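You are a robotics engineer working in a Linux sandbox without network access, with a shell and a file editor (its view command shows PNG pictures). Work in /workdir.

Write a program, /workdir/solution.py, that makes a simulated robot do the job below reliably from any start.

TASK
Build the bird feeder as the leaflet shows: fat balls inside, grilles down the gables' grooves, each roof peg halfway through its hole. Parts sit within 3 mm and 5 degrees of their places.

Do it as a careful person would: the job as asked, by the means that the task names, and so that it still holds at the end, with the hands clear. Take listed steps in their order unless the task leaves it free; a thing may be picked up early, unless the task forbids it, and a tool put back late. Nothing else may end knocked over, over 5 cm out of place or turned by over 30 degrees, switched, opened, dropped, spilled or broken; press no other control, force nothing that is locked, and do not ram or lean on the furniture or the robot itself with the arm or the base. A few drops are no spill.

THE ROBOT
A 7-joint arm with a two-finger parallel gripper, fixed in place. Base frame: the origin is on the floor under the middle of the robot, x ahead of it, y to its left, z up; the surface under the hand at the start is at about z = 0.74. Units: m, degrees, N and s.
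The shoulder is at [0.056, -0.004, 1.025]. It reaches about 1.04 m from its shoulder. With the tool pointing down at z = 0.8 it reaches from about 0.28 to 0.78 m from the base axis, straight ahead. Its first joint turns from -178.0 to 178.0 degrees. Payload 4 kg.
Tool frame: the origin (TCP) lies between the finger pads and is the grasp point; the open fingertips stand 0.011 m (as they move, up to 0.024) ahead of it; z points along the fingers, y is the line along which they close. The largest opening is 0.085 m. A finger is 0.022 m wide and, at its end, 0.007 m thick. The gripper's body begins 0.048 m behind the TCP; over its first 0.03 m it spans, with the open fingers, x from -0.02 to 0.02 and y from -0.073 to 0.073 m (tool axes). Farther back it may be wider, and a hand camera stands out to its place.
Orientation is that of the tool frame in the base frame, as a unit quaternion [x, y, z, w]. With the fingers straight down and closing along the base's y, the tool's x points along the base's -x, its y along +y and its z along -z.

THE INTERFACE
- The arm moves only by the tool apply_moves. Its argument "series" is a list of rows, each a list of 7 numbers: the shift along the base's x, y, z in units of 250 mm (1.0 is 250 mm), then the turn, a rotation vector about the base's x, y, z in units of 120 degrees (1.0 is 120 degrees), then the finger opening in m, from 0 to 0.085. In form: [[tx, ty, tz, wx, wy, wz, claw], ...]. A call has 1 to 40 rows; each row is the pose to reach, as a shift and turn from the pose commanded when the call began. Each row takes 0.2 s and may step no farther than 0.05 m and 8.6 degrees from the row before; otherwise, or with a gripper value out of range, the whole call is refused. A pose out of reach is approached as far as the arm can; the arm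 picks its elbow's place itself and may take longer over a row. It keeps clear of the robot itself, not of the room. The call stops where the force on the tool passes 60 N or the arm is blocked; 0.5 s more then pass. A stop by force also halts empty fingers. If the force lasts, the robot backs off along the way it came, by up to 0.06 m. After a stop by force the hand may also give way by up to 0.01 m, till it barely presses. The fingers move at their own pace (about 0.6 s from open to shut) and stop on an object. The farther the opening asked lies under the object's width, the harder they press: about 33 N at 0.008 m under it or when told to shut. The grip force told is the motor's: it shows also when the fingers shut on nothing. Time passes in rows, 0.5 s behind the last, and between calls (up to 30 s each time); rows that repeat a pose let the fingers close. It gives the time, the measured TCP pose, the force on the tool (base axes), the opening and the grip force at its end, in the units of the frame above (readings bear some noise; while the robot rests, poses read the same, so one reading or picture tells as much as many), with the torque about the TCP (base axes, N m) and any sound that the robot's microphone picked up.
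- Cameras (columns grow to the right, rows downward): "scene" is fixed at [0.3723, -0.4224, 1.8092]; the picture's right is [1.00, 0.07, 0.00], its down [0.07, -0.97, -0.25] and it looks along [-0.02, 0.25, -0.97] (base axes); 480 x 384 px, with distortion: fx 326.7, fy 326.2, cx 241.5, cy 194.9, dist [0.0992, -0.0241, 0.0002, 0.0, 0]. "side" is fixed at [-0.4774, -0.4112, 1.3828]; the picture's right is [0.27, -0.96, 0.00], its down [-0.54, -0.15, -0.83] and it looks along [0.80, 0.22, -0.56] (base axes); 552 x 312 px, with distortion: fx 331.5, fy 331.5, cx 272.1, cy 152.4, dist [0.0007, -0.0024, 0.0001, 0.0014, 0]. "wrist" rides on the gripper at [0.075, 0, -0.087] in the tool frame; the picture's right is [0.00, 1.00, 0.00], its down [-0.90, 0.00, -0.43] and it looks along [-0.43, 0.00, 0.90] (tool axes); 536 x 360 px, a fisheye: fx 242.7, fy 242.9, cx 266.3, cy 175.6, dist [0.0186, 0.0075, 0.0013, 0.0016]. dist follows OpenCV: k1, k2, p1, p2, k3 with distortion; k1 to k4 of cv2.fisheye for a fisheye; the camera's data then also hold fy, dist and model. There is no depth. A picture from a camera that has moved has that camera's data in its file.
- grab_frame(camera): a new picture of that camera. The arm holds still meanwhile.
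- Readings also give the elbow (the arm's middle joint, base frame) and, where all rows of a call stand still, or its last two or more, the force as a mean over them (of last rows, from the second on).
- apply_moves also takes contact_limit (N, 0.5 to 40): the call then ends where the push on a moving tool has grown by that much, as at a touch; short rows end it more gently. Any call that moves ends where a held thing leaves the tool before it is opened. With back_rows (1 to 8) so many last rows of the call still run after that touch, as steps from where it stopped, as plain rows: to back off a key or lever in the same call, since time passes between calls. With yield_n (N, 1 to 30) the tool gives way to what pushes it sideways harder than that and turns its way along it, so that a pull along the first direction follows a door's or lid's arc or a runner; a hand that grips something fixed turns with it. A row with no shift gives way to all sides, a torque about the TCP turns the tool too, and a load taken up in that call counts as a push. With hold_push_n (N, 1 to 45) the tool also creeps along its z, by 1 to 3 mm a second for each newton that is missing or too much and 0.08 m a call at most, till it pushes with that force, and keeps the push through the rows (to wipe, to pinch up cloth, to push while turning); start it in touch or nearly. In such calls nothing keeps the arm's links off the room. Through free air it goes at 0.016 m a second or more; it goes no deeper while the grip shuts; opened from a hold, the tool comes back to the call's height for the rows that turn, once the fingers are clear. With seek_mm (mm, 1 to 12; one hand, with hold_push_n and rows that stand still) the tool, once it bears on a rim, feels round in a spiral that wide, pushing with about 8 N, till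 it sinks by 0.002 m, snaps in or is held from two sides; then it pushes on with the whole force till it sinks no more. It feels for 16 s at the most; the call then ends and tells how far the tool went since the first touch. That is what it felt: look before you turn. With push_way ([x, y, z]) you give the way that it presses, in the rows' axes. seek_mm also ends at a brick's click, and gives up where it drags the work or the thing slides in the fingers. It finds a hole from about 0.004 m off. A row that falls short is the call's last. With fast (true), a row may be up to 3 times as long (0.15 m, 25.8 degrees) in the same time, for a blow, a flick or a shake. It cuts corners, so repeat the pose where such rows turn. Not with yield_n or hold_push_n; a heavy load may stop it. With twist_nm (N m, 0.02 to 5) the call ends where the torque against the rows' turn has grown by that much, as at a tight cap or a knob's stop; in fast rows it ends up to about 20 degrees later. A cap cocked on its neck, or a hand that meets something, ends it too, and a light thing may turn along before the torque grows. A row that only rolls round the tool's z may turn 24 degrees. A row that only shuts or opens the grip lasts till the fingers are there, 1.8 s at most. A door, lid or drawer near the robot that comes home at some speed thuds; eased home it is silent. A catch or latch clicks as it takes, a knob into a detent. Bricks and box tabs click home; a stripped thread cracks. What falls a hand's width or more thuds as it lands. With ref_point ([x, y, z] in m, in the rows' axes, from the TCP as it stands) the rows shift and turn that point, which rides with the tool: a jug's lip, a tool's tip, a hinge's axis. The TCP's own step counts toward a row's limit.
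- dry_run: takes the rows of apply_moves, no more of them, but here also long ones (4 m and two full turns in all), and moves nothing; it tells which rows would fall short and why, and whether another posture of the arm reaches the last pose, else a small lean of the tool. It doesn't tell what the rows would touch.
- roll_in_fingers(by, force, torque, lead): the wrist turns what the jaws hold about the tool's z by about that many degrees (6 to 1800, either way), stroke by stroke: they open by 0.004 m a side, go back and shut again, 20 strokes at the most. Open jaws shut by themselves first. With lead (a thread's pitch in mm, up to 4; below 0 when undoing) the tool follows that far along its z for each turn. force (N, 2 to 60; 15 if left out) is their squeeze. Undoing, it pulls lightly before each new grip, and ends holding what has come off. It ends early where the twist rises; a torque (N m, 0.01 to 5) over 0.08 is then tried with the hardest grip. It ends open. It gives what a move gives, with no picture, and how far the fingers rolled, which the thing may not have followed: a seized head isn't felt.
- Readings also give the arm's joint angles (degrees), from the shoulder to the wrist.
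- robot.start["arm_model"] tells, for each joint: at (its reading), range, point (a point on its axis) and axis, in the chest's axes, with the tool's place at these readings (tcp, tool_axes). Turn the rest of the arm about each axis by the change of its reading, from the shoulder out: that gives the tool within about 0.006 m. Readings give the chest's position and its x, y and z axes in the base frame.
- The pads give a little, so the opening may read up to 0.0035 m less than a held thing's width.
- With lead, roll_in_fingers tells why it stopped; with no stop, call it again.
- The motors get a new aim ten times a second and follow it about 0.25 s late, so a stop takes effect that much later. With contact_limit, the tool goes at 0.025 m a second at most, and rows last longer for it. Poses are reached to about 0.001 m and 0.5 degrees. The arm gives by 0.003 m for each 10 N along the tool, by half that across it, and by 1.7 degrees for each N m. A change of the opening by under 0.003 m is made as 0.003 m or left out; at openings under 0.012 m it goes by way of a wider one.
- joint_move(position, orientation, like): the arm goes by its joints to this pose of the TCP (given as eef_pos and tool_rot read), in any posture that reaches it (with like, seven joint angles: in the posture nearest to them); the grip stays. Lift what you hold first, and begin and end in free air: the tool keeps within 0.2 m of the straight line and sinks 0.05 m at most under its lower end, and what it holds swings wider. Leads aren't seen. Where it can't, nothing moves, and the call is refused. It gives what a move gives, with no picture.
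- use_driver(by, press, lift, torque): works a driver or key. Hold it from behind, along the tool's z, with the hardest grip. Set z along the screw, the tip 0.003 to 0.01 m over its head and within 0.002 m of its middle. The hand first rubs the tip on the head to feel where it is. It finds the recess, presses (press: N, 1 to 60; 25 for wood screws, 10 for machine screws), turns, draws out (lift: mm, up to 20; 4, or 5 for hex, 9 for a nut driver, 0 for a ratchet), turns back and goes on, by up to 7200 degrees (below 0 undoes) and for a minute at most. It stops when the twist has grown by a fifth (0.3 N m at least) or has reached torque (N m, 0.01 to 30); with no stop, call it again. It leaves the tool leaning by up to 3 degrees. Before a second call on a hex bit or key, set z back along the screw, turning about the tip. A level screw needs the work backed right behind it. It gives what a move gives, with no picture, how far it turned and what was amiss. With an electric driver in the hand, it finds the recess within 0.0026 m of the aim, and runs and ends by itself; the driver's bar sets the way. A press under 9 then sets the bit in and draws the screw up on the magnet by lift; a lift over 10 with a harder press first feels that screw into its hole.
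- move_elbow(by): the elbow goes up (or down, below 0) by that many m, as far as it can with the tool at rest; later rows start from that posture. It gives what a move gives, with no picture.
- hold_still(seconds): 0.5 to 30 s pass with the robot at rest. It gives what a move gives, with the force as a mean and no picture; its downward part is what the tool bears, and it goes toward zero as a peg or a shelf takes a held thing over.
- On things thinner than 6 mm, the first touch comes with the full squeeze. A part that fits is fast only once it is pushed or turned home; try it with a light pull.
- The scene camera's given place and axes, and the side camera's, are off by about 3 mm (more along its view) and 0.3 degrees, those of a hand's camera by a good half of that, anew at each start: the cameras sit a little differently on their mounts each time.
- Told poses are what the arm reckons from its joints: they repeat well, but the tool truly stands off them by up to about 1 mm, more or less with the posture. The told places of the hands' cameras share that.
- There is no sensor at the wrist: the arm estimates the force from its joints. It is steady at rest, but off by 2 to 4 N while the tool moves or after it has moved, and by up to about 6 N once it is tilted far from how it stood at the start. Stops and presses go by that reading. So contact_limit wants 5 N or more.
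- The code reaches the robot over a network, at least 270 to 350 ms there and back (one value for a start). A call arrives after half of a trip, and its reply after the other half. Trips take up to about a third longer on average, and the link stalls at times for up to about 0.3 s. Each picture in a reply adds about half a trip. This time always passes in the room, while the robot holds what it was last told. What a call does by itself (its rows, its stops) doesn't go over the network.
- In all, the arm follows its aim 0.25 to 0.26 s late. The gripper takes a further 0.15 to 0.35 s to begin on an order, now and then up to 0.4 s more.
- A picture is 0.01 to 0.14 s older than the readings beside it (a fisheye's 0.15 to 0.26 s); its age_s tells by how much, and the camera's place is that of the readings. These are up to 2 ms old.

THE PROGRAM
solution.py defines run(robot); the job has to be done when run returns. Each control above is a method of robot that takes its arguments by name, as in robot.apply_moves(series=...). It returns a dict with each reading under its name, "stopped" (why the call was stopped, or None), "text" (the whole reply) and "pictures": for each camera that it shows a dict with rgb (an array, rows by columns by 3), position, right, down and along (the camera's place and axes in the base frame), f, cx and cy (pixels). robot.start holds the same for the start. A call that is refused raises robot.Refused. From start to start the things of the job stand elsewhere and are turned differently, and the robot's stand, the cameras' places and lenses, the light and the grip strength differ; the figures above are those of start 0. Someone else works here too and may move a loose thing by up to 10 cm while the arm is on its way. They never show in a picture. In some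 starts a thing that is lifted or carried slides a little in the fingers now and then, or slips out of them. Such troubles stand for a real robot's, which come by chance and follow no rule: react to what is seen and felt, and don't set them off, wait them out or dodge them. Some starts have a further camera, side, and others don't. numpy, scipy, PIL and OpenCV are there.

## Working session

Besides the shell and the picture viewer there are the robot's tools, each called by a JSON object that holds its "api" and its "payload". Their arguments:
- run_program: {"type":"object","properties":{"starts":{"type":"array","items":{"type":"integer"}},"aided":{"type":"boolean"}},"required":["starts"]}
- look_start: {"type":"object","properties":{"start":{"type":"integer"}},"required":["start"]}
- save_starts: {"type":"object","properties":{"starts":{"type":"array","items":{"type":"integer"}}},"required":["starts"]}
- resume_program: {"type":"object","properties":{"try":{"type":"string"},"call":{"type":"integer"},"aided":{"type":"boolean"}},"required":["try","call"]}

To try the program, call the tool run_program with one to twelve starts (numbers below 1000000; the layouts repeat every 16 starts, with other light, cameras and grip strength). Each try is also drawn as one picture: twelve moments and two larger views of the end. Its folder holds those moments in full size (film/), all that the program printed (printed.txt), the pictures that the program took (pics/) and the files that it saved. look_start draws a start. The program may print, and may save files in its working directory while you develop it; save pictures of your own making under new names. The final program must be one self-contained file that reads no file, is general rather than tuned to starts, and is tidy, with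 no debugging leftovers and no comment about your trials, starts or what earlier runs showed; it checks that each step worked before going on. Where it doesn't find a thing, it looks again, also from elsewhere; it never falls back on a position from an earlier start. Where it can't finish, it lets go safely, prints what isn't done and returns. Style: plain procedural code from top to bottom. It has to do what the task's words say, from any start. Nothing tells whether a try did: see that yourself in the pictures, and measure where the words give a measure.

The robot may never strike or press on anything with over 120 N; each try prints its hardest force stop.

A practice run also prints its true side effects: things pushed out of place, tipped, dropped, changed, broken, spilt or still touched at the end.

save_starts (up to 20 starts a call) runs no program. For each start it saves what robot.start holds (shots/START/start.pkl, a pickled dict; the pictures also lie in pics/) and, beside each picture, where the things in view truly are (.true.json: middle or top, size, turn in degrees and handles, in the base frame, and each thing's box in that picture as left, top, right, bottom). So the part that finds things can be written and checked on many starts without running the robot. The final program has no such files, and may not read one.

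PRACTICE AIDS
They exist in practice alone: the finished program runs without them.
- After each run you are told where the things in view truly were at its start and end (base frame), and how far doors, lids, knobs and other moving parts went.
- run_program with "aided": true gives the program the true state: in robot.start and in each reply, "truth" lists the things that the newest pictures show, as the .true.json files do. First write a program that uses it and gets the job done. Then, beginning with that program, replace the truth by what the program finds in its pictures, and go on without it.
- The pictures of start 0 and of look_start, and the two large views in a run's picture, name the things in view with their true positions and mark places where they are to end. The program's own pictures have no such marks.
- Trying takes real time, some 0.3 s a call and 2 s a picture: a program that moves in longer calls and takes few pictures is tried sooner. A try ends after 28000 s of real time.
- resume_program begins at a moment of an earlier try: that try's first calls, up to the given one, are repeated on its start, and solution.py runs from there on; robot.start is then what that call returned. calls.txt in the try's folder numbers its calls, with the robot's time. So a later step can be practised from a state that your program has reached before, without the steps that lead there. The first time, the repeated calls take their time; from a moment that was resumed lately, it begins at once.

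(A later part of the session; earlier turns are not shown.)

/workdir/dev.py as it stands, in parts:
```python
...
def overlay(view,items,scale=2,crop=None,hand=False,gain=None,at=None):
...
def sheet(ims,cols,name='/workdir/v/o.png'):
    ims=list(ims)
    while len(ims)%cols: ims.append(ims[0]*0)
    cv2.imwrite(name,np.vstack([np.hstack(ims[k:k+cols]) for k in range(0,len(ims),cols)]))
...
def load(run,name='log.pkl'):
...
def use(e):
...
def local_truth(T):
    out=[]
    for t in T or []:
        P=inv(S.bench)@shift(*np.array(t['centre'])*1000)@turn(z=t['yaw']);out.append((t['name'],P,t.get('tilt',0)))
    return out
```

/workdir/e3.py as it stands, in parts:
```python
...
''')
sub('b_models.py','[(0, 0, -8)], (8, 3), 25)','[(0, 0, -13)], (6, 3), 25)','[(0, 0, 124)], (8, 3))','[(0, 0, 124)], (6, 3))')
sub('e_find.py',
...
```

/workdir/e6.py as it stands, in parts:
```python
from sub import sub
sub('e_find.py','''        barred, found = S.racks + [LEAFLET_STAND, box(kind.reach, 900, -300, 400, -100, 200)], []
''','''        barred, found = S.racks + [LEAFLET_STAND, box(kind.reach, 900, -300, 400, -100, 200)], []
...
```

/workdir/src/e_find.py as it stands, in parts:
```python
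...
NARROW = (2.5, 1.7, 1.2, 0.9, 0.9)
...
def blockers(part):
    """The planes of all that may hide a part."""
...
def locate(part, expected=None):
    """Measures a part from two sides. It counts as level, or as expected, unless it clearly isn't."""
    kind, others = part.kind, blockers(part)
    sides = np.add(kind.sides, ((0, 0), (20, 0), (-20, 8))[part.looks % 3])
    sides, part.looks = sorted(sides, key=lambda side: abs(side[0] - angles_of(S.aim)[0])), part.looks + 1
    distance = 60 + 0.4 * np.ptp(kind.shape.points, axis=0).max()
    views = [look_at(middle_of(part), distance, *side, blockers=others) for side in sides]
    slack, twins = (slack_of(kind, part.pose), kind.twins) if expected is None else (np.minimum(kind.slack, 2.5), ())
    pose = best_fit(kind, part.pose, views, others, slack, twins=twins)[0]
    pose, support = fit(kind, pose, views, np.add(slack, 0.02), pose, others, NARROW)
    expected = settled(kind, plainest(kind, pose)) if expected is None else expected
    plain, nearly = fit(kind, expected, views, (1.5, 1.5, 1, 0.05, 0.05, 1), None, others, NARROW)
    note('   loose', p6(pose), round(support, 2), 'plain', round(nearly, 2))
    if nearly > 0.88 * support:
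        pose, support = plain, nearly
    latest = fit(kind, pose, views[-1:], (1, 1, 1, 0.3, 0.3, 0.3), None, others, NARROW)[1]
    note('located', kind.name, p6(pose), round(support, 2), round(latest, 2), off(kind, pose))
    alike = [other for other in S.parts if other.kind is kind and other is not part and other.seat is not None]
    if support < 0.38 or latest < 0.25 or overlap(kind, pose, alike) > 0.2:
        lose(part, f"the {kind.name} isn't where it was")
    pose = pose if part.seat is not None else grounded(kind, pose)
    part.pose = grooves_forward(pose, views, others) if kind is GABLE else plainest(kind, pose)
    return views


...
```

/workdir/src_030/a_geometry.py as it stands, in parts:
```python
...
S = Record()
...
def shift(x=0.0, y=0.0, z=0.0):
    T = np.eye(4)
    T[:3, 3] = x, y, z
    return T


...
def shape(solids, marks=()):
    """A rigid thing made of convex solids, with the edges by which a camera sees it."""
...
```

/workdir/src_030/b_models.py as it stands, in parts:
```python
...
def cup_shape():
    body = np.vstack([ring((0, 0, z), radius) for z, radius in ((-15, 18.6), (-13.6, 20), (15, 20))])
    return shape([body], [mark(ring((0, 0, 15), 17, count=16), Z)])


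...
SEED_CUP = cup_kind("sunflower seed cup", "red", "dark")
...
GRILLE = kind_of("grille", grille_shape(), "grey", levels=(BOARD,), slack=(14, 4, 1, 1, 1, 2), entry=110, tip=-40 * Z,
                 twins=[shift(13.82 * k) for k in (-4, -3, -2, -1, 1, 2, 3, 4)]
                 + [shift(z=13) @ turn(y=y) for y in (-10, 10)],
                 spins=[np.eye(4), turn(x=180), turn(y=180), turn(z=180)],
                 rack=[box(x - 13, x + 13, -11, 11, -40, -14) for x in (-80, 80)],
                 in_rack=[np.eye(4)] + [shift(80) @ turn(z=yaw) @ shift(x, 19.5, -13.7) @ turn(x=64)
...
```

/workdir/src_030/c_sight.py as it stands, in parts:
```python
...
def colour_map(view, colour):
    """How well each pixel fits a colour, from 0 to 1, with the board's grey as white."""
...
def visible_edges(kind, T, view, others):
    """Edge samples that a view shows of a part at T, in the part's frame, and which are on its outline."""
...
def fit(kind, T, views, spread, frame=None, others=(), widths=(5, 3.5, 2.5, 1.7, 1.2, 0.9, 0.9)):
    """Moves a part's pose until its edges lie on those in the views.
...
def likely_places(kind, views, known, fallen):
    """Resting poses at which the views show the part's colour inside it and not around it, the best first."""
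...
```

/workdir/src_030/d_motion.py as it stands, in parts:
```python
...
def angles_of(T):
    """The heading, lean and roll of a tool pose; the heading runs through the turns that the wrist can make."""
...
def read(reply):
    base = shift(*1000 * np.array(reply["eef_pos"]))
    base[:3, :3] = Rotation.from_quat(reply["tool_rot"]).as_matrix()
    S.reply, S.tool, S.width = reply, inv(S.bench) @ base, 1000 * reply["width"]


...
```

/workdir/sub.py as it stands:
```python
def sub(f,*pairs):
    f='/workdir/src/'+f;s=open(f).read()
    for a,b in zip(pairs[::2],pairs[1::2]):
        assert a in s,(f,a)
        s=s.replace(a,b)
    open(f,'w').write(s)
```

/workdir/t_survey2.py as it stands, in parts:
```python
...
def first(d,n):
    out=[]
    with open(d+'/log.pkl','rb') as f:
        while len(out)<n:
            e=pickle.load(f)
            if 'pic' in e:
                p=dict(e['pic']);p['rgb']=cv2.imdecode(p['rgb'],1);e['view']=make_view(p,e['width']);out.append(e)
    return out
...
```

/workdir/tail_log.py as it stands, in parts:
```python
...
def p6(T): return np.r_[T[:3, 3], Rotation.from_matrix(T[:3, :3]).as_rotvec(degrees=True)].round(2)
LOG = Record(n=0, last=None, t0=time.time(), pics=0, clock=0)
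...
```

{"api": "run_program", "payload": {"starts": [1100,1101,1102,1103,1105,1106,1108,1111], "aided": true}}

```text
start 1100: the program ran to its end; ended at 1087 s after 538 calls; force stops 0; side effects: none; picture: runs/031_start1100/film.png
truly, at the start (base frame, m): green gable middle [0.686, -0.156, 0.832], turned -135.0 degrees; wire grille middle [0.6, -0.107, 0.792], turned -135.0 degrees; short roof peg middle [0.277, -0.281, 0.767], turned -135.0 degrees; long perch middle [0.392, -0.166, 0.767], turned -135.0 degrees; sunflower seed cup middle [0.574, 0.018, 0.767], turned -155.0 degrees; green gable middle [0.636, -0.205, 0.832], turned 45.0 degrees; wire grille middle [0.561, -0.068, 0.792], turned -135.0 degrees; short roof peg middle [0.245, -0.25, 0.767], turned -135.0 degrees; long perch middle [0.361, -0.134, 0.767], turned -135.0 degrees; peanut cup middle [0.483, 0.058, 0.763], turned 38.0 degrees; fat ball middle [0.187, -0.315, 0.781], turned -135.0 degrees; fat ball middle [0.131, -0.371, 0.781], turned -135.0 degrees; fat ball middle [0.074, -0.428, 0.781], turned -135.0 degrees; red feeder roof middle [0.23, -0.513, 0.78], turned -45.0 degrees; feeder floor middle [0.431, -0.326, 0.776], turned -135.0 degrees; joinery board middle [0.393, -0.287, 0.759], turned -135.0 degrees
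truly, at the end (base frame, m): green gable middle [0.369, -0.388, 0.838], turned -135.0 degrees; wire grille middle [0.6, -0.107, 0.792], turned -135.0 degrees; short roof peg middle [0.277, -0.282, 0.767], turned -135.0 degrees; long perch middle [0.478, -0.372, 0.793], turned 45.0 degrees; sunflower seed cup middle [0.525, -0.232, 0.781], turned -23.0 degrees; green gable middle [0.493, -0.263, 0.838], turned 45.0 degrees; wire grille middle [0.561, -0.068, 0.792], turned -135.0 degrees; short roof peg middle [0.245, -0.25, 0.767], turned -135.0 degrees; long perch middle [0.384, -0.279, 0.793], turned -135.0 degrees; peanut cup middle [0.483, 0.059, 0.763], turned 37.0 degrees; fat ball middle [0.431, -0.325, 0.797], turned -90.0 degrees; fat ball middle [0.468, -0.289, 0.797], turned -15.0 degrees; fat ball middle [0.394, -0.362, 0.797], turned -165.0 degrees; red feeder roof middle [0.23, -0.513, 0.78], turned -45.0 degrees; joinery board middle [0.393, -0.287, 0.759], turned -135.0 degrees; feeder floor middle [0.431, -0.326, 0.776], turned -135.0 degrees
Stopped: the sunflower seed cup isn't where it was. Not done: sunflower seed cup, peanut cup, grille, grille, roof, roof peg, roof peg

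start 1101: the program ran to its end; ended at 1090 s after 520 calls; force stops 0; side effects: none; picture: runs/031_start1101/film.png
truly, at the start (base frame, m): green gable middle [0.721, -0.12, 0.832], turned -135.0 degrees; wire grille middle [0.636, -0.072, 0.792], turned -135.0 degrees; short roof peg middle [0.312, -0.246, 0.767], turned -135.0 degrees; long perch middle [0.428, -0.131, 0.767], turned -135.0 degrees; sunflower seed cup middle [0.563, 0.105, 0.767], turned 131.0 degrees; green gable middle [0.672, -0.17, 0.832], turned 45.0 degrees; wire grille middle [0.597, -0.033, 0.792], turned -135.0 degrees; short roof peg middle [0.281, -0.214, 0.767], turned -135.0 degrees; long perch middle [0.396, -0.099, 0.767], turned -135.0 degrees; peanut cup middle [0.735, -0.049, 0.767], turned 14.0 degrees; fat ball middle [0.275, -0.328, 0.776], turned -145.0 degrees; fat ball middle [0.166, -0.336, 0.781], turned -135.0 degrees; fat ball middle [0.053, -0.392, 0.776], turned 104.0 degrees; red feeder roof middle [0.265, -0.477, 0.78], turned -45.0 degrees; feeder floor middle [0.467, -0.29, 0.776], turned -135.0 degrees; joinery board middle [0.428, -0.251, 0.759], turned -135.0 degrees
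truly, at the end (base frame, m): green gable middle [0.405, -0.352, 0.838], turned -135.0 degrees; wire grille middle [0.636, -0.072, 0.792], turned -135.0 degrees; short roof peg middle [0.312, -0.246, 0.767], turned -135.0 degrees; long perch middle [0.514, -0.337, 0.793], turned -135.0 degrees; sunflower seed cup middle [0.56, -0.197, 0.781], turned 163.0 degrees; green gable middle [0.53, -0.228, 0.838], turned 45.0 degrees; wire grille middle [0.597, -0.033, 0.792], turned -135.0 degrees; short roof peg middle [0.281, -0.214, 0.767], turned -135.0 degrees; long perch middle [0.42, -0.244, 0.793], turned -135.0 degrees; peanut cup middle [0.735, -0.049, 0.767], turned 14.0 degrees; fat ball middle [0.467, -0.29, 0.797], turned -174.0 degrees; fat ball middle [0.503, -0.253, 0.797], turned -1.0 degrees; fat ball middle [0.43, -0.327, 0.797], turned -46.0 degrees; red feeder roof middle [0.265, -0.477, 0.78], turned -45.0 degrees; joinery board middle [0.428, -0.251, 0.759], turned -135.0 degrees; feeder floor middle [0.467, -0.29, 0.776], turned -135.0 degrees
Stopped: the sunflower seed cup isn't where it was. Not done: sunflower seed cup, peanut cup, grille, grille, roof, roof peg, roof peg

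start 1102: the program ran to its end; ended at 1149 s after 526 calls; force stops 0; side effects: none; picture: runs/031_start1102/film.png
truly, at the start (base frame, m): green gable middle [0.757, -0.085, 0.832], turned -135.0 degrees; wire grille middle [0.671, -0.036, 0.792], turned -135.0 degrees; short roof peg middle [0.348, -0.211, 0.767], turned -135.0 degrees; long perch middle [0.463, -0.095, 0.767], turned -135.0 degrees; sunflower seed cup middle [0.56, 0.075, 0.767], turned 52.0 degrees; green gable middle [0.707, -0.134, 0.832], turned 45.0 degrees; wire grille middle [0.632, 0.003, 0.792], turned -135.0 degrees; short roof peg middle [0.316, -0.179, 0.767], turned -135.0 degrees; long perch middle [0.431, -0.064, 0.767], turned -135.0 degrees; peanut cup middle [0.428, 0.007, 0.762], turned -160.0 degrees; fat ball middle [0.258, -0.244, 0.781], turned -135.0 degrees; fat ball middle [0.202, -0.301, 0.781], turned -135.0 degrees; fat ball middle [0.145, -0.357, 0.781], turned -135.0 degrees; red feeder roof middle [0.301, -0.442, 0.78], turned -45.0 degrees; feeder floor middle [0.502, -0.255, 0.776], turned -135.0 degrees; joinery board middle [0.463, -0.216, 0.759], turned -135.0 degrees
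truly, at the end (base frame, m): green gable middle [0.44, -0.316, 0.838], turned -135.0 degrees; wire grille middle [0.671, -0.036, 0.792], turned -135.0 degrees; short roof peg middle [0.348, -0.211, 0.767], turned -135.0 degrees; long perch middle [0.548, -0.301, 0.793], turned 45.0 degrees; sunflower seed cup middle [0.596, -0.162, 0.781], turned 134.0 degrees; green gable middle [0.564, -0.192, 0.838], turned 45.0 degrees; wire grille middle [0.632, 0.003, 0.792], turned -135.0 degrees; short roof peg middle [0.316, -0.179, 0.767], turned -135.0 degrees; long perch middle [0.456, -0.208, 0.793], turned 45.0 degrees; peanut cup middle [0.428, 0.007, 0.762], turned -161.0 degrees; fat ball middle [0.502, -0.255, 0.797], turned -90.0 degrees; fat ball middle [0.539, -0.218, 0.797], turned -1.0 degrees; fat ball middle [0.465, -0.291, 0.797], turned -165.0 degrees; red feeder roof middle [0.301, -0.442, 0.78], turned -45.0 degrees; joinery board middle [0.463, -0.216, 0.759], turned -135.0 degrees; feeder floor middle [0.502, -0.255, 0.776], turned -135.0 degrees
Stopped: the sunflower seed cup isn't where it was. Not done: sunflower seed cup, peanut cup, grille, grille, roof, roof peg, roof peg

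start 1103: the program ran to its end; ended at 1269 s after 637 calls; force stops 0; side effects: none; picture: runs/031_start1103/film.png
truly, at the start (base frame, m): green gable middle [0.686, -0.085, 0.832], turned -135.0 degrees; wire grille middle [0.6, -0.036, 0.792], turned -135.0 degrees; short roof peg middle [0.277, -0.211, 0.767], turned -135.0 degrees; long perch middle [0.392, -0.095, 0.767], turned -135.0 degrees; sunflower seed cup middle [0.704, -0.011, 0.767], turned -24.0 degrees; green gable middle [0.636, -0.134, 0.832], turned 45.0 degrees; wire grille middle [0.561, 0.003, 0.792], turned -135.0 degrees; short roof peg middle [0.245, -0.179, 0.767], turned -135.0 degrees; long perch middle [0.361, -0.064, 0.767], turned -135.0 degrees; peanut cup middle [0.742, -0.076, 0.767], turned -113.0 degrees; fat ball middle [0.187, -0.244, 0.781], turned -135.0 degrees; fat ball middle [0.131, -0.301, 0.781], turned -135.0 degrees; fat ball middle [0.035, -0.34, 0.776], turned 111.0 degrees; red feeder roof middle [0.23, -0.442, 0.78], turned -45.0 degrees; joinery board middle [0.393, -0.216, 0.759], turned -135.0 degrees; feeder floor middle [0.432, -0.255, 0.776], turned -135.0 degrees
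truly, at the end (base frame, m): green gable middle [0.37, -0.317, 0.838], turned -135.0 degrees; wire grille middle [0.6, -0.036, 0.792], turned -135.0 degrees; short roof peg middle [0.277, -0.211, 0.767], turned -135.0 degrees; long perch middle [0.478, -0.301, 0.793], turned -135.0 degrees; sunflower seed cup middle [0.525, -0.162, 0.781], turned 35.0 degrees; green gable middle [0.494, -0.192, 0.838], turned 45.0 degrees; wire grille middle [0.561, 0.003, 0.792], turned -135.0 degrees; short roof peg middle [0.245, -0.179, 0.767], turned -135.0 degrees; long perch middle [0.384, -0.208, 0.793], turned -135.0 degrees; peanut cup middle [0.743, -0.076, 0.767], turned -113.0 degrees; fat ball middle [0.431, -0.255, 0.797], turned -91.0 degrees; fat ball middle [0.468, -0.218, 0.797], turned -1.0 degrees; fat ball middle [0.395, -0.291, 0.797], turned 36.0 degrees; red feeder roof middle [0.23, -0.442, 0.78], turned -45.0 degrees; joinery board middle [0.393, -0.216, 0.759], turned -135.0 degrees; feeder floor middle [0.432, -0.255, 0.776], turned -135.0 degrees
Stopped: the sunflower seed cup isn't where it was. Not done: sunflower seed cup, peanut cup, grille, grille, roof, roof peg, roof peg

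start 1105: the program ran to its end; ended at 1305 s after 648 calls; force stops 0; side effects: none; picture: runs/031_start1105/film.png
truly, at the start (base frame, m): green gable middle [0.651, -0.12, 0.832], turned -135.0 degrees; wire grille middle [0.565, -0.072, 0.792], turned -135.0 degrees; short roof peg middle [0.242, -0.246, 0.767], turned -135.0 degrees; long perch middle [0.357, -0.131, 0.767], turned -135.0 degrees; sunflower seed cup middle [0.52, 0.087, 0.767], turned 69.0 degrees; green gable middle [0.601, -0.17, 0.832], turned 45.0 degrees; wire grille middle [0.526, -0.033, 0.792], turned -135.0 degrees; short roof peg middle [0.21, -0.214, 0.767], turned -135.0 degrees; long perch middle [0.325, -0.099, 0.767], turned -135.0 degrees; peanut cup middle [0.455, 0.049, 0.767], turned 136.0 degrees; fat ball middle [0.152, -0.279, 0.781], turned -135.0 degrees; fat ball middle [0.095, -0.336, 0.781], turned -135.0 degrees; fat ball middle [0.0, -0.41, 0.776], turned -168.0 degrees; red feeder roof middle [0.194, -0.477, 0.78], turned -45.0 degrees; feeder floor middle [0.396, -0.29, 0.776], turned -135.0 degrees; joinery board middle [0.357, -0.251, 0.759], turned -135.0 degrees
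truly, at the end (base frame, m): green gable middle [0.333, -0.352, 0.838], turned -135.0 degrees; wire grille middle [0.418, -0.311, 0.816], turned 45.0 degrees; short roof peg middle [0.458, -0.228, 0.9], turned -135.0 degrees; long perch middle [0.443, -0.336, 0.793], turned -135.0 degrees; sunflower seed cup middle [0.488, -0.197, 0.781], turned 93.0 degrees; green gable middle [0.458, -0.227, 0.838], turned 45.0 degrees; wire grille middle [0.374, -0.267, 0.816], turned 45.0 degrees; short roof peg middle [0.333, -0.352, 0.9], turned -135.0 degrees; long perch middle [0.349, -0.242, 0.793], turned -135.0 degrees; peanut cup middle [0.302, -0.382, 0.781], turned 124.0 degrees; fat ball middle [0.396, -0.29, 0.797], turned -75.0 degrees; fat ball middle [0.432, -0.253, 0.797], turned -15.0 degrees; fat ball middle [0.359, -0.327, 0.797], turned 74.0 degrees; red feeder roof middle [0.395, -0.29, 0.884], turned 45.0 degrees; joinery board middle [0.357, -0.251, 0.759], turned -135.0 degrees; feeder floor middle [0.396, -0.29, 0.776], turned -135.0 degrees
The feeder is built.

start 1106: the program ran to its end; ended at 1398 s after 667 calls; force stops 0; side effects: none; picture: runs/031_start1106/film.png
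truly, at the start (base frame, m): green gable middle [0.595, 0.425, 0.832], turned -90.0 degrees; wire grille middle [0.5, 0.399, 0.792], turned -90.0 degrees; short roof peg middle [0.395, 0.047, 0.767], turned -90.0 degrees; long perch middle [0.395, 0.21, 0.767], turned -90.0 degrees; sunflower seed cup middle [0.294, 0.234, 0.761], turned -163.0 degrees; green gable middle [0.595, 0.355, 0.832], turned 90.0 degrees; wire grille middle [0.445, 0.399, 0.792], turned -90.0 degrees; short roof peg middle [0.35, 0.047, 0.767], turned -90.0 degrees; long perch middle [0.35, 0.21, 0.767], turned -90.0 degrees; peanut cup middle [0.366, 0.408, 0.767], turned 151.0 degrees; fat ball middle [0.355, -0.04, 0.781], turned -90.0 degrees; fat ball middle [0.355, -0.12, 0.781], turned -90.0 degrees; fat ball middle [0.36, -0.295, 0.764], turned 37.0 degrees; red feeder roof middle [0.539, -0.174, 0.78], turned 167.0 degrees
truly, at the end (base frame, m): green gable middle [0.535, 0.038, 0.839], turned -90.0 degrees; wire grille middle [0.566, 0.126, 0.816], turned -90.0 degrees; short roof peg middle [0.535, 0.214, 0.9], turned -90.0 degrees; long perch middle [0.601, 0.125, 0.793], turned -90.0 degrees; sunflower seed cup middle [0.535, 0.256, 0.781], turned -138.0 degrees; green gable middle [0.535, 0.213, 0.838], turned 90.0 degrees; wire grille middle [0.504, 0.126, 0.816], turned -90.0 degrees; short roof peg middle [0.535, 0.037, 0.9], turned -90.0 degrees; long perch middle [0.47, 0.125, 0.793], turned -90.0 degrees; peanut cup middle [0.536, -0.007, 0.781], turned -172.0 degrees; fat ball middle [0.535, 0.125, 0.797], turned -44.0 degrees; fat ball middle [0.535, 0.177, 0.797], turned 59.0 degrees; fat ball middle [0.535, 0.073, 0.797], turned -113.0 degrees; red feeder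 roof middle [0.536, 0.126, 0.884], turned -90.0 degrees; joinery board middle [0.48, 0.125, 0.759], turned -90.0 degrees; feeder floor middle [0.535, 0.125, 0.776], turned -90.0 degrees
The feeder is built.

start 1108: the program ran to its end; ended at 1184 s after 583 calls; force stops 0; side effects: none; picture: runs/031_start1108/film.png
truly, at the start (base frame, m): green gable middle [0.792, -0.12, 0.832], turned -135.0 degrees; wire grille middle [0.706, -0.072, 0.792], turned -135.0 degrees; short roof peg middle [0.383, -0.246, 0.767], turned -135.0 degrees; long perch middle [0.498, -0.131, 0.767], turned -135.0 degrees; sunflower seed cup middle [0.699, 0.095, 0.761], turned 47.0 degrees; green gable middle [0.742, -0.17, 0.832], turned 45.0 degrees; wire grille middle [0.668, -0.033, 0.792], turned -135.0 degrees; short roof peg middle [0.351, -0.214, 0.767], turned -135.0 degrees; long perch middle [0.467, -0.099, 0.767], turned -135.0 degrees; peanut cup middle [0.574, 0.017, 0.767], turned -21.0 degrees; fat ball middle [0.293, -0.279, 0.781], turned -135.0 degrees; fat ball middle [0.216, -0.3, 0.776], turned 124.0 degrees; fat ball middle [0.135, -0.482, 0.764], turned -107.0 degrees; red feeder roof middle [0.306, -0.48, 0.78], turned 42.0 degrees; joinery board middle [0.499, -0.251, 0.759], turned -135.0 degrees; feeder floor middle [0.538, -0.29, 0.776], turned -135.0 degrees
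truly, at the end (base frame, m): green gable middle [0.474, -0.352, 0.838], turned -135.0 degrees; wire grille middle [0.56, -0.311, 0.816], turned 45.0 degrees; short roof peg middle [0.6, -0.227, 0.9], turned -135.0 degrees; long perch middle [0.584, -0.336, 0.793], turned 45.0 degrees; sunflower seed cup middle [0.631, -0.197, 0.781], turned -145.0 degrees; green gable middle [0.6, -0.227, 0.838], turned 45.0 degrees; wire grille middle [0.516, -0.267, 0.816], turned -135.0 degrees; short roof peg middle [0.474, -0.352, 0.9], turned -135.0 degrees; long perch middle [0.491, -0.242, 0.793], turned 45.0 degrees; peanut cup middle [0.443, -0.384, 0.781], turned -45.0 degrees; fat ball middle [0.537, -0.29, 0.797], turned 164.0 degrees; fat ball middle [0.574, -0.253, 0.797], turned -85.0 degrees; fat ball middle [0.501, -0.327, 0.797], turned 139.0 degrees; red feeder roof middle [0.537, -0.29, 0.884], turned 45.0 degrees; joinery board middle [0.499, -0.251, 0.759], turned -135.0 degrees; feeder floor middle [0.537, -0.29, 0.776], turned -135.0 degrees
The feeder is built.

start 1111: the program ran to its end; ended at 1097 s after 505 calls; force stops 0; side effects: none; picture: runs/031_start1111/film.png
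truly, at the start (base frame, m): green gable middle [0.65, -0.191, 0.832], turned -135.0 degrees; wire grille middle [0.565, -0.142, 0.792], turned -135.0 degrees; short roof peg middle [0.242, -0.317, 0.767], turned -135.0 degrees; long perch middle [0.357, -0.202, 0.767], turned -135.0 degrees; sunflower seed cup middle [0.453, 0.002, 0.767], turned -42.0 degrees; green gable middle [0.601, -0.241, 0.832], turned 45.0 degrees; wire grille middle [0.526, -0.103, 0.792], turned -135.0 degrees; short roof peg middle [0.21, -0.285, 0.767], turned -135.0 degrees; long perch middle [0.325, -0.17, 0.767], turned -135.0 degrees; peanut cup middle [0.267, -0.15, 0.761], turned 173.0 degrees; fat ball middle [-0.047, -0.483, 0.764], turned 113.0 degrees; fat ball middle [0.095, -0.407, 0.781], turned -135.0 degrees; fat ball middle [0.039, -0.463, 0.781], turned -135.0 degrees; red feeder roof middle [0.194, -0.548, 0.78], turned -45.0 degrees
truly, at the end (base frame, m): green gable middle [0.333, -0.423, 0.838], turned -135.0 degrees; wire grille middle [0.565, -0.142, 0.792], turned -135.0 degrees; short roof peg middle [0.242, -0.317, 0.767], turned -135.0 degrees; long perch middle [0.443, -0.407, 0.793], turned -135.0 degrees; sunflower seed cup middle [0.49, -0.268, 0.781], turned 66.0 degrees; green gable middle [0.458, -0.299, 0.838], turned 45.0 degrees; wire grille middle [0.526, -0.103, 0.792], turned -135.0 degrees; short roof peg middle [0.21, -0.285, 0.767], turned -135.0 degrees; long perch middle [0.349, -0.314, 0.793], turned 45.0 degrees; peanut cup middle [0.267, -0.15, 0.761], turned 173.0 degrees; fat ball middle [0.359, -0.398, 0.797], turned 7.0 degrees; fat ball middle [0.396, -0.361, 0.797], turned -75.0 degrees; fat ball middle [0.433, -0.324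, 0.797], turned 13.0 degrees; red feeder roof middle [0.194, -0.548, 0.78], turned -45.0 degrees; joinery board middle [0.357, -0.322, 0.759], turned -135.0 degrees; feeder floor middle [0.396, -0.361, 0.776], turned -135.0 degrees
Stopped: the sunflower seed cup isn't where it was. Not done: sunflower seed cup, peanut cup, grille, grille, roof, roof peg, roof peg
```

```bash
cd /workdir; cat v/s0.txt v/s1.txt | wc -l; cat v/s0.txt v/s1.txt | awk 'NF>2'; awk '/===== sunflower/{p=1} p' runs/031_start1100/log.txt | cut -c1-170 | head -40; for r in 1101 1102 1103 1105 1106 1108 1111; do echo $r; awk '/===== sunflower/{p=1} /===== grille/{p=0} p' runs/031_start$r/log.txt | grep "located\|TROUBLE" | cut -c1-150 | head -4; done
```

```text
74
022_start335 35s peanut cup:MISSED
026_start719 72s peanut cup:MISSED
[276/69] ===== sunflower seed cup [-132. 0. 5.] call 276 real 714 cpu 69 clock 514.7
[280/71]  loose [-343.54 -141.44 -9.64 -0.29 0.47 0.2] 0.78 plain 0.78
[280/71] located sunflower seed cup [-343.46 -141.33 -9.52 -0.  0.  -0.08] 0.78 0.78 vs truth [-0.8 0. -0.5] yaw 20 tilt 0
[280/71] plan 21.5 [456. 25. 0.] 56
[283/72] last look [-0.06 0.94 -0.24 0.02 0.09 0.02] 0.78 vs truth [-0.9 1. -0.2] yaw 20 tilt 0
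[286/72] gripped 40.0 17.8 [-0.52 0.6 0.38 -0.08 0.04 -0.12]
[290/73] grip [0.16 -0.04 0.09 0. 0.01 -0.] 0.72 [0.42 -0.02 -0.15 -0.19 -0.02 -0.26] 0.67 vs truth [1.3 -0.6 0.2] yaw -64 tilt 0
[292/74] grip [0.17 -0.07 0.11 -0.01 0.02 0.] 0.7 [0.24 -0.06 0.17 -0.29 0.02 -0.52] 0.6 vs truth [1. -0. -0.2] yaw -64 tilt 0
[292/74] site [0.72 0.26 0.43 -0. 0.02 0.04] 0.67 114
[292/74]  gable [0. 0. 0. 0. 0. 0.] 0.0
[292/74]  gable [0. 0. 0. 0. 0. 0.] 0.0
[297/74]  lined [0.43 0.44 6.16] [-0.07 -0.05 0.01]
[299/75] grip [0.14 -0.07 0.11 0.01 -0. -0.] 0.76 [-0.55 -0.11 1.01 0.28 -0.52 0.38] 0.69 vs truth [0.2 -0.4 -0.2] yaw -64 tilt 0
[300/75] put 0 -3.95 [0.28 0.14 -3.94] [-0.07 -0.05 0.01] [-0.2, -0.7, 1.0] False False
[308/77]  loose [-132.07 0.88 4.93 0.48 0.28 -0.04] 0.83 plain 0.83
[308/77] located sunflower seed cup [-131.81 0.66 4.6  0.12 -0.01 0.01] 0.83 0.0 vs truth [-0.5 -0.3 -0.4] yaw 128 tilt 0
[308/77] TROUBLE the sunflower seed cup isn't where it was
[315/80]  candidate sunflower seed cup [-130.44 0.21 4.5 -12.46 3. 167.99] 1.0 0.76 True
[315/80]  candidate sunflower seed cup [11.09 175.02 26.95 -17.02 54. 99.46] 0.94 0.34 False
[315/80]  candidate sunflower seed cup [50.27 193.33 -5.93 -27.21 43.8 85.83] 0.92 0.43 False
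[315/80]  candidate sunflower seed cup [36.16 196.25 -7.03 -23.98 53.69 82.86] 0.79 0.38 False
[315/80]  candidate sunflower seed cup [-102.85 -9.43 18.29 18.45 38.98 -149.79] 0.52 0.13 True
[315/80]  candidate sunflower seed cup [60.39 202.97 -19.95 -45.62 -2.61 -41.39] 0.52 0.45 False
[315/80]  candidate sunflower seed cup [6.16 170.22 33.7 -28.42 47.87 68.15] 0.49 0.31 False
[315/80]  candidate sunflower seed cup [-132.6 -0.69 3.48 -3.26 -9.1 -168.] 1.0 0.77 False
[315/80]  candidate sunflower seed cup [-131.37 0.16 3.99 0.86 -5.04 -89.7] 0.94 0.76 True
[315/80]  candidate sunflower seed cup [-131.87 1.01 3.86 0.78 -1.32 -6.5] 0.91 0.75 True
[315/80]  candidate sunflower seed cup [-132.21 0.89 3.54 0.39 -0.45 37.18] 0.74 0.78 False
[315/80]  candidate sunflower seed cup [-129.57 -0.64 5.38 15.72 -12.75 -160.68] 0.64 0.75 True
[315/80]  candidate sunflower seed cup [-132.2 -0.93 3.64 -7.43 -0.26 -4.05] 0.5 0.76 False
[315/80]  candidate sunflower seed cup [-129.42 -0.53 6.07 -1.57 -14.89 -42.25] 0.46 0.75 True
[315/80] found sunflower seed cup [-130.44 0.21 4.5 -2.89 -8.19 0.21] vs truth [0.9 -0.7 -0.5] yaw 128 tilt 0
[320/82]  loose [-132.43 0.76 5.36 -0.8  1.15 -0.1] 0.69 plain 0.39
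[320/82] located sunflower seed cup [-132.43 0.76 5.36 -0.8  1.15 -0.1] 0.69 0.48 vs truth [-1.1 -0.2 0.4] yaw 128 tilt 0
[320/82] plan 30.8 [395.98 23.6 0.03] 56
[323/83] last look [-0.57 -0.47 0.03 0.12 -0.12 -0.01] 0.79 vs truth [-1.7 -0.6 0.4] yaw 128 tilt 0
[326/83] gripped 39.5 20.3 [-0.58 -0.16 -0.47 0.09 -0.08 0.21]
[329/84] grip [-0.32 0.11 -0.15 0. -0.12 -0.] 0.63 [-1.9 0.03 1.38 0.02 -1.5 -0.89] 0.65 vs truth [-2. -0.2 0.2] yaw -16 tilt 1
[331/85] grip [-0.28 0.15 -0.14 -0. -0.11 -0.] 0.61 [-2.1 0.06 1.69 -0.19 -1.62 -0.53] 0.61 vs truth [-1.7 -0.3 1.2] yaw -16 tilt 1
[331/85] site [0.35 0.09 0.35 -0. 0.01 0.03] 0.72 122
1101
[251/70] located sunflower seed cup [-348.82 -208.09 -8.41 -0.  0.  0.15] 0.76 0.77 vs truth [-0.6 0.5 0.6] yaw 94 tilt 0
[284/76] located sunflower seed cup [-133.27 2.1  4.87 0.11 -0.03 -0.23] 0.69 0.0 vs truth [-0.7 0.7 -0.1] yaw 34 tilt 0
[284/76] TROUBLE the sunflower seed cup isn't where it was
[298/81] located sunflower seed cup [-133.38 2.2  5.45 0.16 0.39 -0.81] 0.73 0.61 vs truth [-0.8 0.8 0.4] yaw 33 tilt 0
1102
[268/71] located sunflower seed cup [-273.45 -194.03 -9.82 0.  0.  -0.02] 0.74 0.77 vs truth [-0.1 0.1 -0.8] yaw 173 tilt 0
[295/77] located sunflower seed cup [-131.43 -1.67 4.2  0.14 -0.03 0.03] 0.77 0.0 vs truth [-0.2 -0.6 -0.8] yaw 42 tilt 0
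[295/77] TROUBLE the sunflower seed cup isn't where it was
[307/82] located sunflower seed cup [-131.89 -1.19 5.15 0.19 0.91 0.49] 0.7 0.51 vs truth [-0.7 -0.1 0.1] yaw 43 tilt 0
1103
[364/88] located sunflower seed cup [-364.88 22.48 -8.68 0.  0.  0.02] 0.71 0.74 vs truth [-0.4 0.6 0.3] yaw -111 tilt 0
[390/94] located sunflower seed cup [-132.33 0.74 4.84 0.04 -0.01 -0.25] 0.72 0.0 vs truth [0.3 -0.5 -0.2] yaw 141 tilt 0
[390/94] TROUBLE the sunflower seed cup isn't where it was
[403/99] located sunflower seed cup [-132.82 1.09 4.64 0.44 -0.05 0.16] 0.63 0.6 vs truth [-0.2 -0.1 -0.4] yaw 141 tilt 0
1105
[260/71] located sunflower seed cup [-353.6 -180.6 -9.55 -0.  0.  0.08] 0.71 0.72 vs truth [-0. -0.4 -0.6] yaw 156 tilt 0
[284/77] located sunflower seed cup [-131.52 -1.07 3.9  0.13 -0.02 0.08] 0.71 0.0 vs truth [-0.2 -0.4 -1.1] yaw 84 tilt 0
[284/77] TROUBLE the sunflower seed cup isn't where it was
[297/82] located sunflower seed cup [-131.74 -0.94 4.62 0.52 -0.01 0.55] 0.65 0.71 vs truth [-0.4 -0.3 -0.4] yaw 84 tilt 0
1106
[247/71] located sunflower seed cup [-108.25 -243.02 -15.5 23.25 0.22 1.11] 0.81 0.79 vs truth [0.9 0.3 -0.5] yaw 74 tilt 23
[270/77] located sunflower seed cup [-131.53 -0.73 4.6  0.18 -0.01 0.08] 0.8 0.0 vs truth [0.8 -0.4 -0.4] yaw 2 tilt 0
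[270/77] TROUBLE the sunflower seed cup isn't where it was
[281/82] located sunflower seed cup [-132.08 -0.27 5.36 0.52 0.02 0.34] 0.79 0.5 vs truth [0.3 0. 0.4] yaw 2 tilt 0
1108
[249/71] located sunflower seed cup [-385.72 -156.98 -14.75 -0.16 -24.35 0.02] 0.76 0.81 vs truth [0.1 0. 0.3] yaw 178 tilt 24
[277/77] located sunflower seed cup [-132.17 1.53 5.45 0.13 -0.  0.06] 0.76 0.72 vs truth [-0.9 0. 0.5] yaw 10 tilt 0
[281/79] located peanut cup [-242.27 -190.07 -8.82 0.  0.01 -0.02] 0.8 0.81 vs truth [-0.1 0.1 0.2] yaw -114 tilt 0
[309/85] located peanut cup [133.61 1.03 5.38 0.14 0. -0.02] 0.83 0.85 vs truth [-0.3 0.1 0.4] yaw -90 tilt 0
1111
[253/71] located sunflower seed cup [-294.76 -219.11 -8.79 -0.  0.  -0.1] 0.71 0.75 vs truth [0.3 0.2 0.2] yaw -93 tilt 0
[276/77] located sunflower seed cup [-130.75 -2.03 4.65 0.21 -0.  0.18] 0.67 0.0 vs truth [0.8 0.5 -0.3] yaw 154 tilt 0
[276/77] TROUBLE the sunflower seed cup isn't where it was
[289/82] located sunflower seed cup [-130.89 -1.91 5.23 0.7 -0.16 -0.75] 0.67 0.69 vs truth [0.6 0.6 0.2] yaw 153 tilt 0
```

```bash
cd /workdir && cat > t_x.py <<'EOF'
from dev import *
L=load('031_start1100');E=[e for e in L if e['call'] in range(300,309) and 'view' in e]
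ims=[]
for e in E:
    use(e);p=[p for p in S.parts if p.kind is SEED_CUP][0];o=blockers(p)
    T=shift(-131.81,0.66,4.6)
    print(e['call'],angles_of(S.tool),len(visible_edges(SEED_CUP,T,e['view'],o)[0]),len(visible_edges(SEED_CUP,T,e['view'],[])[0]), [len(visible_edges(SEED_CUP,T,e['view'],[b])[0]) for b in o])
    print(fit(SEED_CUP,T,[e['view']],(1,1,1,.3,.3,.3),None,o,NARROW)[1])
    ims.append(overlay(e['view'],[(SEED_CUP,T,o)],1))
sheet(ims,2)
EOF
python t_x.py
```

```text
305 [299.74  17.01  11.82] 126 163 [163, 163, 163, 163, 163, 163, 163, 163, 163, 163, 163, 163, 163, 163, 126, 163, 163, 163, 163, 163, 163, 163, 163, 163, 163, 163, 163, 163, 163, 163, 163, 163, 163, 163, 163, 163, 163]
0.8249782251269188
308 [180.26  15.3   -0.02] 0 163 [163, 163, 163, 163, 163, 163, 163, 163, 163, 163, 163, 163, 163, 163, 129, 163, 163, 163, 163, 0, 91, 163, 163, 163, 163, 163, 163, 163, 163, 163, 163, 163, 163, 163, 163, 163, 163]
0.0
```

View /workdir/v/o.png

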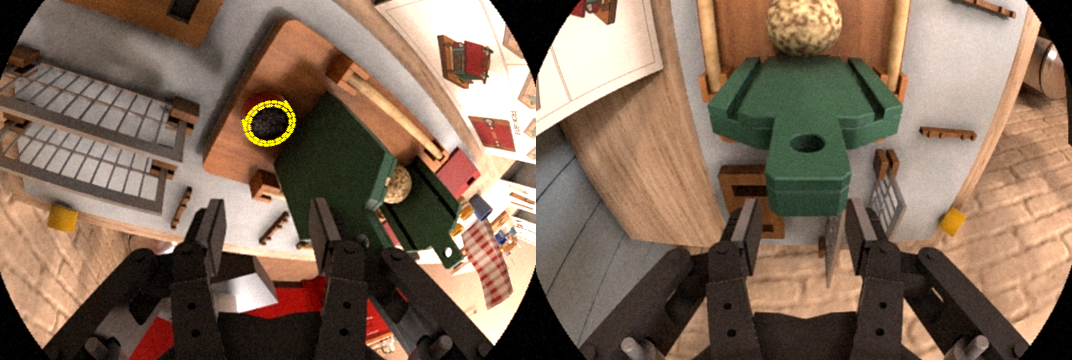

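```bash
cd /workdir && cat > e7.py <<'EOF'
from sub import sub
sub('b_models.py','((-15, 18.6), (-13.6, 20), (15, 20))','((-15, 18.6), (-13.6, 20), (13.6, 20), (15, 20))')
sub('e_find.py','support < 0.38 or latest < 0.25 or','support < 0.38 or 0 < latest < 0.25 or')
EOF
python -c "
from dev import *
print(len(SEED_CUP.shape.edges),SEED_CUP.shape.points.mean(0))"; PYTHONPATH=. python e7.py; python -c "
from dev import *
print(len(SEED_CUP.shape.edges),SEED_CUP.shape.points.mean(0))"; for r in 1105 1106 1108; do echo $r; awk '/===== roof peg/{p=1} p' runs/031_start$r/log.txt | grep "=====\|put\|pushed\|DEPTH\|FITTED\|TROUBLE\|LAST\|drawn" | cut -c1-130; done; grep -h "found peanut\|candidate peanut" runs/022_start335/log.txt runs/026_start719/log.txt | cut -c1-120 | head -24;  cat v/s0.txt v/s1.txt | wc -l; cat v/s0.txt v/s1.txt | awk 'NF>2'
```

```text
456 [-0.    0.   -4.53]
456 [-0.  0.  0.]
1105
[536/144] ===== roof peg [-88. 0. 125.] call 536 real 1372 cpu 135 clock 1078.5
[561/150] put 0 -6.2 [6.08 0.28 -0.82] [-0.19 0.34 -0.04] [2.5, 5.3, -4.0] False False
[569/150] pushed 17.3 39.0 [-0.45 0.48 -0.3 -0.2 -0.01 0.05] [0.9, 2.1, -2.6]
[574/152] FITTED roof peg 2.6 1.9 TRUE [-90.3 -0.6 124.] yaw 0 tilt 0 floor [0.2 -0.3 0.]
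[574/152] DEPTH [-2.58 -3.13] 38.8 1
[578/152] pushed 2.6 38.8 [-0.4 1.19 -0.27 -0.19 0.04 0.12] [0.6, 2.7, -1.0]
[583/154] FITTED roof peg 0.3 2.0 TRUE [-87.5 -0.6 124.] yaw 0 tilt 0 floor [0.2 -0.3 0.]
[583/154] DEPTH [0.25 -0.34] 38.7 2
[583/154] ===== roof peg [88. 0. 125.] call 583 real 1470 cpu 137 clock 1175.4
[608/160] put 0 -7.12 [7.05 -0.01 -0.55] [-0.28 -0.19 -0.03] [-2.8, -0.3, -0.5] False False
[616/160] pushed 15.7 39.0 [-0.62 1.1 -0.44 0.23 0.09 -0.05] [0.2, 1.2, -1.8]
[621/162] FITTED roof peg 3.0 1.9 TRUE [91.4 -0.8 124.] yaw -1 tilt 0 floor [0.2 -0.3 0.]
[621/162] DEPTH [-2.96 -3.23] 39.8 1
[625/162] pushed 2.8 39.8 [0.17 1.4 -0.26 -0.18 0.19 0.17] [0.0, 1.0, -2.3]
[630/164] FITTED roof peg 0.4 1.7 TRUE [88.6 -0.8 124.] yaw 0 tilt 0 floor [0.2 -0.3 0.]
[630/164] DEPTH [-0.4 -0.28] 39.6 2
[638/168] LAST sunflower seed cup [0.47 -0.55 -0.08 0.02 0.01 0.05] 0.55 TRUE [-130.6 -1.4 5.] yaw -132 tilt 0 floor [0.2 -0.3 0.]
[638/168] LAST peanut cup [-0.9 -0.58 0.01 0. 0.01 0.04] 0.9 TRUE [131.7 -1.4 5.] yaw -101 tilt 0 floor [0.2 -0.3 0.]
[638/168] ===== roof peg [-88. 0. 125.] call 638 real 1581 cpu 140 clock 1287.0
[642/170] FITTED roof peg 0.4 3.0 TRUE [-87.5 -0.6 124.] yaw 0 tilt 0 floor [0.2 -0.3 0.]
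[642/170] DEPTH [0.35 -0.1] 38.7 2
[642/170] ===== roof peg [88. 0. 125.] call 642 real 1589 cpu 141 clock 1294.4
[646/172] FITTED roof peg 0.5 0.5 TRUE [88.6 -0.8 124.] yaw 0 tilt 0 floor [0.2 -0.3 0.]
[646/172] DEPTH [-0.5 -0.48] 39.6 2
1106
[554/155] ===== roof peg [-88. 0. 125.] call 554 real 1461 cpu 151 clock 1165.2
[579/161] put 0 -5.45 [5.34 -0.75 0.61] [0.23 0.32 0.17] [0.3, 5.6, -0.5] False False
[587/161] pushed 14.7 39.0 [0.56 0.86 -0.09 -0.23 -0.13 -0.04] [-0.6, 2.2, 0.5]
[592/163] FITTED roof peg 3.3 1.6 TRUE [-91.4 -1.3 124.] yaw 0 tilt 0 floor [-0.4 -1.2 0.]
[592/163] DEPTH [-3.28 -3.42] 39.2 1
[596/163] pushed 3.0 39.2 [0.55 0.88 0.1 0.1 -0.12 0.24] [-0.7, 2.7, 0.4]
[601/165] FITTED roof peg 0.5 1.3 TRUE [-88.4 -1.3 124.] yaw 0 tilt 0 floor [-0.4 -1.2 0.]
[601/165] DEPTH [-0.48 -0.58] 39.6 2
[601/165] ===== roof peg [88. 0. 125.] call 601 real 1562 cpu 154 clock 1262.9
[626/171] put 0 -7.26 [7.28 -0.16 -0.88] [0.14 0.05 -0.] [0.5, -1.9, 0.3] False False
[634/171] pushed 16.2 39.0 [0.18 1.02 0.12 -0.06 0.04 -0.07] [0.1, 0.8, 0.4]
[639/173] FITTED roof peg 3.7 1.5 TRUE [90.6 -1.1 124.] yaw 0 tilt 0 floor [-0.4 -1.2 0.]
[639/173] DEPTH [-3.68 -2.93] 38.7 1
[643/173] pushed 3.0 38.7 [0.37 0.91 -0.55 -0.15 -0.12 -0.08] [0.6, -0.5, 1.4]
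[648/175] FITTED roof peg 0.6 1.6 TRUE [87.6 -1.1 124.] yaw 0 tilt 0 floor [-0.4 -1.2 0.]
[648/175] DEPTH [-0.53 0.13] 38.8 2
[657/179] LAST sunflower seed cup [0.54 0.18 -0.22 0.01 -0.02 -0.03] 0.68 TRUE [-131.4 -1.3 5.] yaw -48 tilt 0 floor [-0.4 -1.2 0.
[657/179] LAST peanut cup [-0.41 0.52 -0.11 0.01 0.02 -0.03] 0.91 TRUE [131.6 -0.1 5.] yaw -82 tilt 0 floor [-0.4 -1.2 0.]
[657/179] ===== roof peg [-88. 0. 125.] call 657 real 1683 cpu 157 clock 1379.3
[661/181] FITTED roof peg 0.5 1.5 TRUE [-89.4 -1.3 124.] yaw 0 tilt 0 floor [-0.4 -1.2 0.]
[661/181] DEPTH [-0.5 -1.06] 39.6 2
[661/181] ===== roof peg [88. 0. 125.] call 661 real 1691 cpu 158 clock 1387.0
[665/183] FITTED roof peg 0.7 0.9 TRUE [87.6 -1.1 124.] yaw 0 tilt 0 floor [-0.4 -1.2 0.]
[665/183] DEPTH [-0.69 0.21] 38.8 2
1108
[474/126] ===== roof peg [-88. 0. 125.] call 474 real 1233 cpu 85 clock 958.6
[499/132] put 0 -6.64 [6.63 0.12 0.09] [0.32 0.04 -0.16] [0.1, 0.9, -0.4] False False
[507/132] pushed 15.7 39.0 [-0.31 0.43 -0.46 -0.24 0.21 0.15] [-1.2, -0.7, -1.4]
[512/134] FITTED roof peg 3.2 1.1 TRUE [-89.5 0.8 124.] yaw 0 tilt 0 floor [1. 0.8 0.]
[512/134] DEPTH [-3.2 -2.87] 39.2 1
[516/134] pushed 2.7 39.2 [-0.4 0.24 -0.48 -0.03 -0.38 0.22] [-1.0, -1.7, -0.5]
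[521/136] FITTED roof peg 0.5 2.0 TRUE [-86.7 0.8 124.] yaw 0 tilt 0 floor [1. 0.8 0.]
[521/136] DEPTH [-0.48 -0.08] 38.9 2
[521/136] ===== roof peg [88. 0. 125.] call 521 real 1344 cpu 87 clock 1055.3
[543/142] put 0 -9.2 [9.07 0.72 -0.59] [-0.15 -0.36 -0.02] [-4.2, -2.9, -1.8] False False
[551/142] pushed 17.6 39.0 [-0.2 -0.08 0.02 -0.13 0.15 0.1] [-3.0, -0.8, -0.6]
[556/144] FITTED roof peg 2.5 1.5 TRUE [92.2 0.2 124.] yaw 0 tilt 0 floor [1. 0.8 0.]
[556/144] DEPTH [-2.46 -3.39] 39.4 1
[560/144] pushed 2.6 39.4 [-0.57 0.48 -0.43 0.16 -0.15 0.03] [-1.6, -1.0, 0.0]
[565/146] FITTED roof peg 0.1 1.2 TRUE [89.3 0.2 124.] yaw 0 tilt 0 floor [1. 0.8 0.]
[565/146] DEPTH [0.04 -0.76] 40.1 2
[573/150] LAST sunflower seed cup [-1.43 0.79 0.26 -0.01 -0.03 0.05] 0.68 TRUE [-131.3 1.5 5.] yaw -10 tilt 0 floor [1. 0.8 0.]
[573/150] LAST peanut cup [1.25 0.22 0.33 -0.02 0.03 -0.01] 0.85 TRUE [133.9 0.9 5.] yaw 90 tilt 0 floor [1. 0.8 0.]
[573/150] ===== roof peg [-88. 0. 125.] call 573 real 1462 cpu 90 clock 1164.9
[577/152] FITTED roof peg 0.7 3.1 TRUE [-88.1 0.8 124.] yaw 0 tilt 0 floor [1. 0.8 0.]
[577/152] DEPTH [-0.66 -1.49] 38.9 2
[577/152] ===== roof peg [88. 0. 125.] call 577 real 1468 cpu 91 clock 1173.0
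[581/154] FITTED roof peg 0.2 1.4 TRUE [89.3 0.2 124.] yaw 0 tilt 0 floor [1. 0.8 0.]
[581/154] DEPTH [0.17 -0.32] 40.1 2
[326/89]  candidate peanut cup [-349.01 95.53 -16.78 8.54 -5.19 -116.52] 0.53 0.66 0.0
[326/89]  candidate peanut cup [-339.15 84.72 1.51 2.49 -2.05 -44.88] 0.44 0.54 0.0
[326/89]  candidate peanut cup [115.71 -18.12 -9.39 -4. 42.81 105.77] 0.24 0.03 1.0
[326/89]  candidate peanut cup [-346.13 92.62 -11.79 -13.57 -4.1 141.36] 0.24 0.65 0.0
[326/89]  candidate peanut cup [-342.18 89.18 -5.92 7.24 -8.33 -76.66] 0.24 0.61 0.0
[326/89]  candidate peanut cup [-342.3 88.86 -5.27 -16.98 3.49 166.93] 0.24 0.61 0.0
[326/89]  candidate peanut cup [101.92 -20.7 -4.15 13.47 68.45 -28.05] 0.23 0.14 0.85
[326/89] found peanut cup [-349.01 95.53 -16.78 0.05 -8.35 -0.] vs truth [-3.8 5.1 -7.8] yaw -22 tilt 0
[59/28]  candidate peanut cup [-344.01 92.24 -8.98 -4.57 2.08 127.67] 1.0 0.48 0.0
[59/28]  candidate peanut cup [-369.82 109.35 -18.58 -107.22 -34.52 80.31] 0.57 0.04 0.0
[59/28]  candidate peanut cup [-344.28 92.14 -8.21 -1.4  3.69 143.31] 0.5 0.46 0.0
[59/28]  candidate peanut cup [-344.07 96.3 -14.04 14.6  0.43 -78.6] 0.44 0.39 0.0
[59/28]  candidate peanut cup [-343.94 92.12 -8.56 1.3 -4.52 -128.45] 0.36 0.48 0.0
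[59/28]  candidate peanut cup [-332.58 56.58 18.94 -6.39 -6.89 -115.16] 0.34 0.05 0.0
[59/28]  candidate peanut cup [-316.06 103.7  2.03 107.7 30.41 -8.38] 0.33 0.02 0.08
[59/28] found peanut cup [-344.01 92.24 -8.98 -3.13 -2.57 0.07] vs truth [-0.3 -1.1 0.] yaw -22 tilt 0
76
022_start335 35s peanut cup:MISSED
026_start719 72s peanut cup:MISSED
028_start815 46s peanut cup:MISSED
```

```bash
cd /workdir && sleep 200; cat v/s0.txt v/s1.txt | wc -l; cat v/s0.txt v/s1.txt | awk 'NF>2'; cat > t_x.py <<'EOF'
import sys
exec(open('t_survey2.py').read().split('runs=')[0])
for d in ['runs/030_start1008']:
    L=first(d,16);use(L[15]);V=[e['view'] for e in L[:8]]
    LOG.last=[t for e in L[:13] for t in e['truth'] or []]
    print({tuple(P[:3,3].round()) for n,P,_ in local_truth(LOG.last) if n=='wire grille'})
    P=[p for p in S.parts if p.kind is GRILLE]
    for s,T in likely_places(GRILLE,V,[],False): print(round(s,3),p6(T))
    G=[P for n,P,_ in local_truth(LOG.last) if n=='wire grille']
    sheet([overlay(v,[(GRILLE,T) for T in G[:2]],1) for v in V[1:4]]+[cv2.cvtColor((255*colour_map(v,'mesh')).astype(np.uint8),cv2.COLOR_GRAY2BGR) for v in V[1:4]],3)
EOF
python t_x.py
```

```text
86
022_start335 35s peanut cup:MISSED
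026_start719 72s peanut cup:MISSED
028_start815 46s peanut cup:MISSED
{(np.float64(-272.0), np.float64(-92.0), np.float64(16.0)), (np.float64(-272.0), np.float64(-36.0), np.float64(16.0))}
0.236 [-248.  -34.   16.    0.    0.    0.]
0.231 [-288.  -34.   16.    0.    0.    0.]
0.226 [-248.    -82.     16.      0.      0.      7.56]
0.213 [-272.   -86.    16.     0.     0.   170.2]
0.209 [-172.     -2.     16.      0.      0.     90.78]
0.203 [-224.    -94.     16.      0.      0.    166.42]
0.194 [-220.    -30.     16.      0.      0.      7.56]
```

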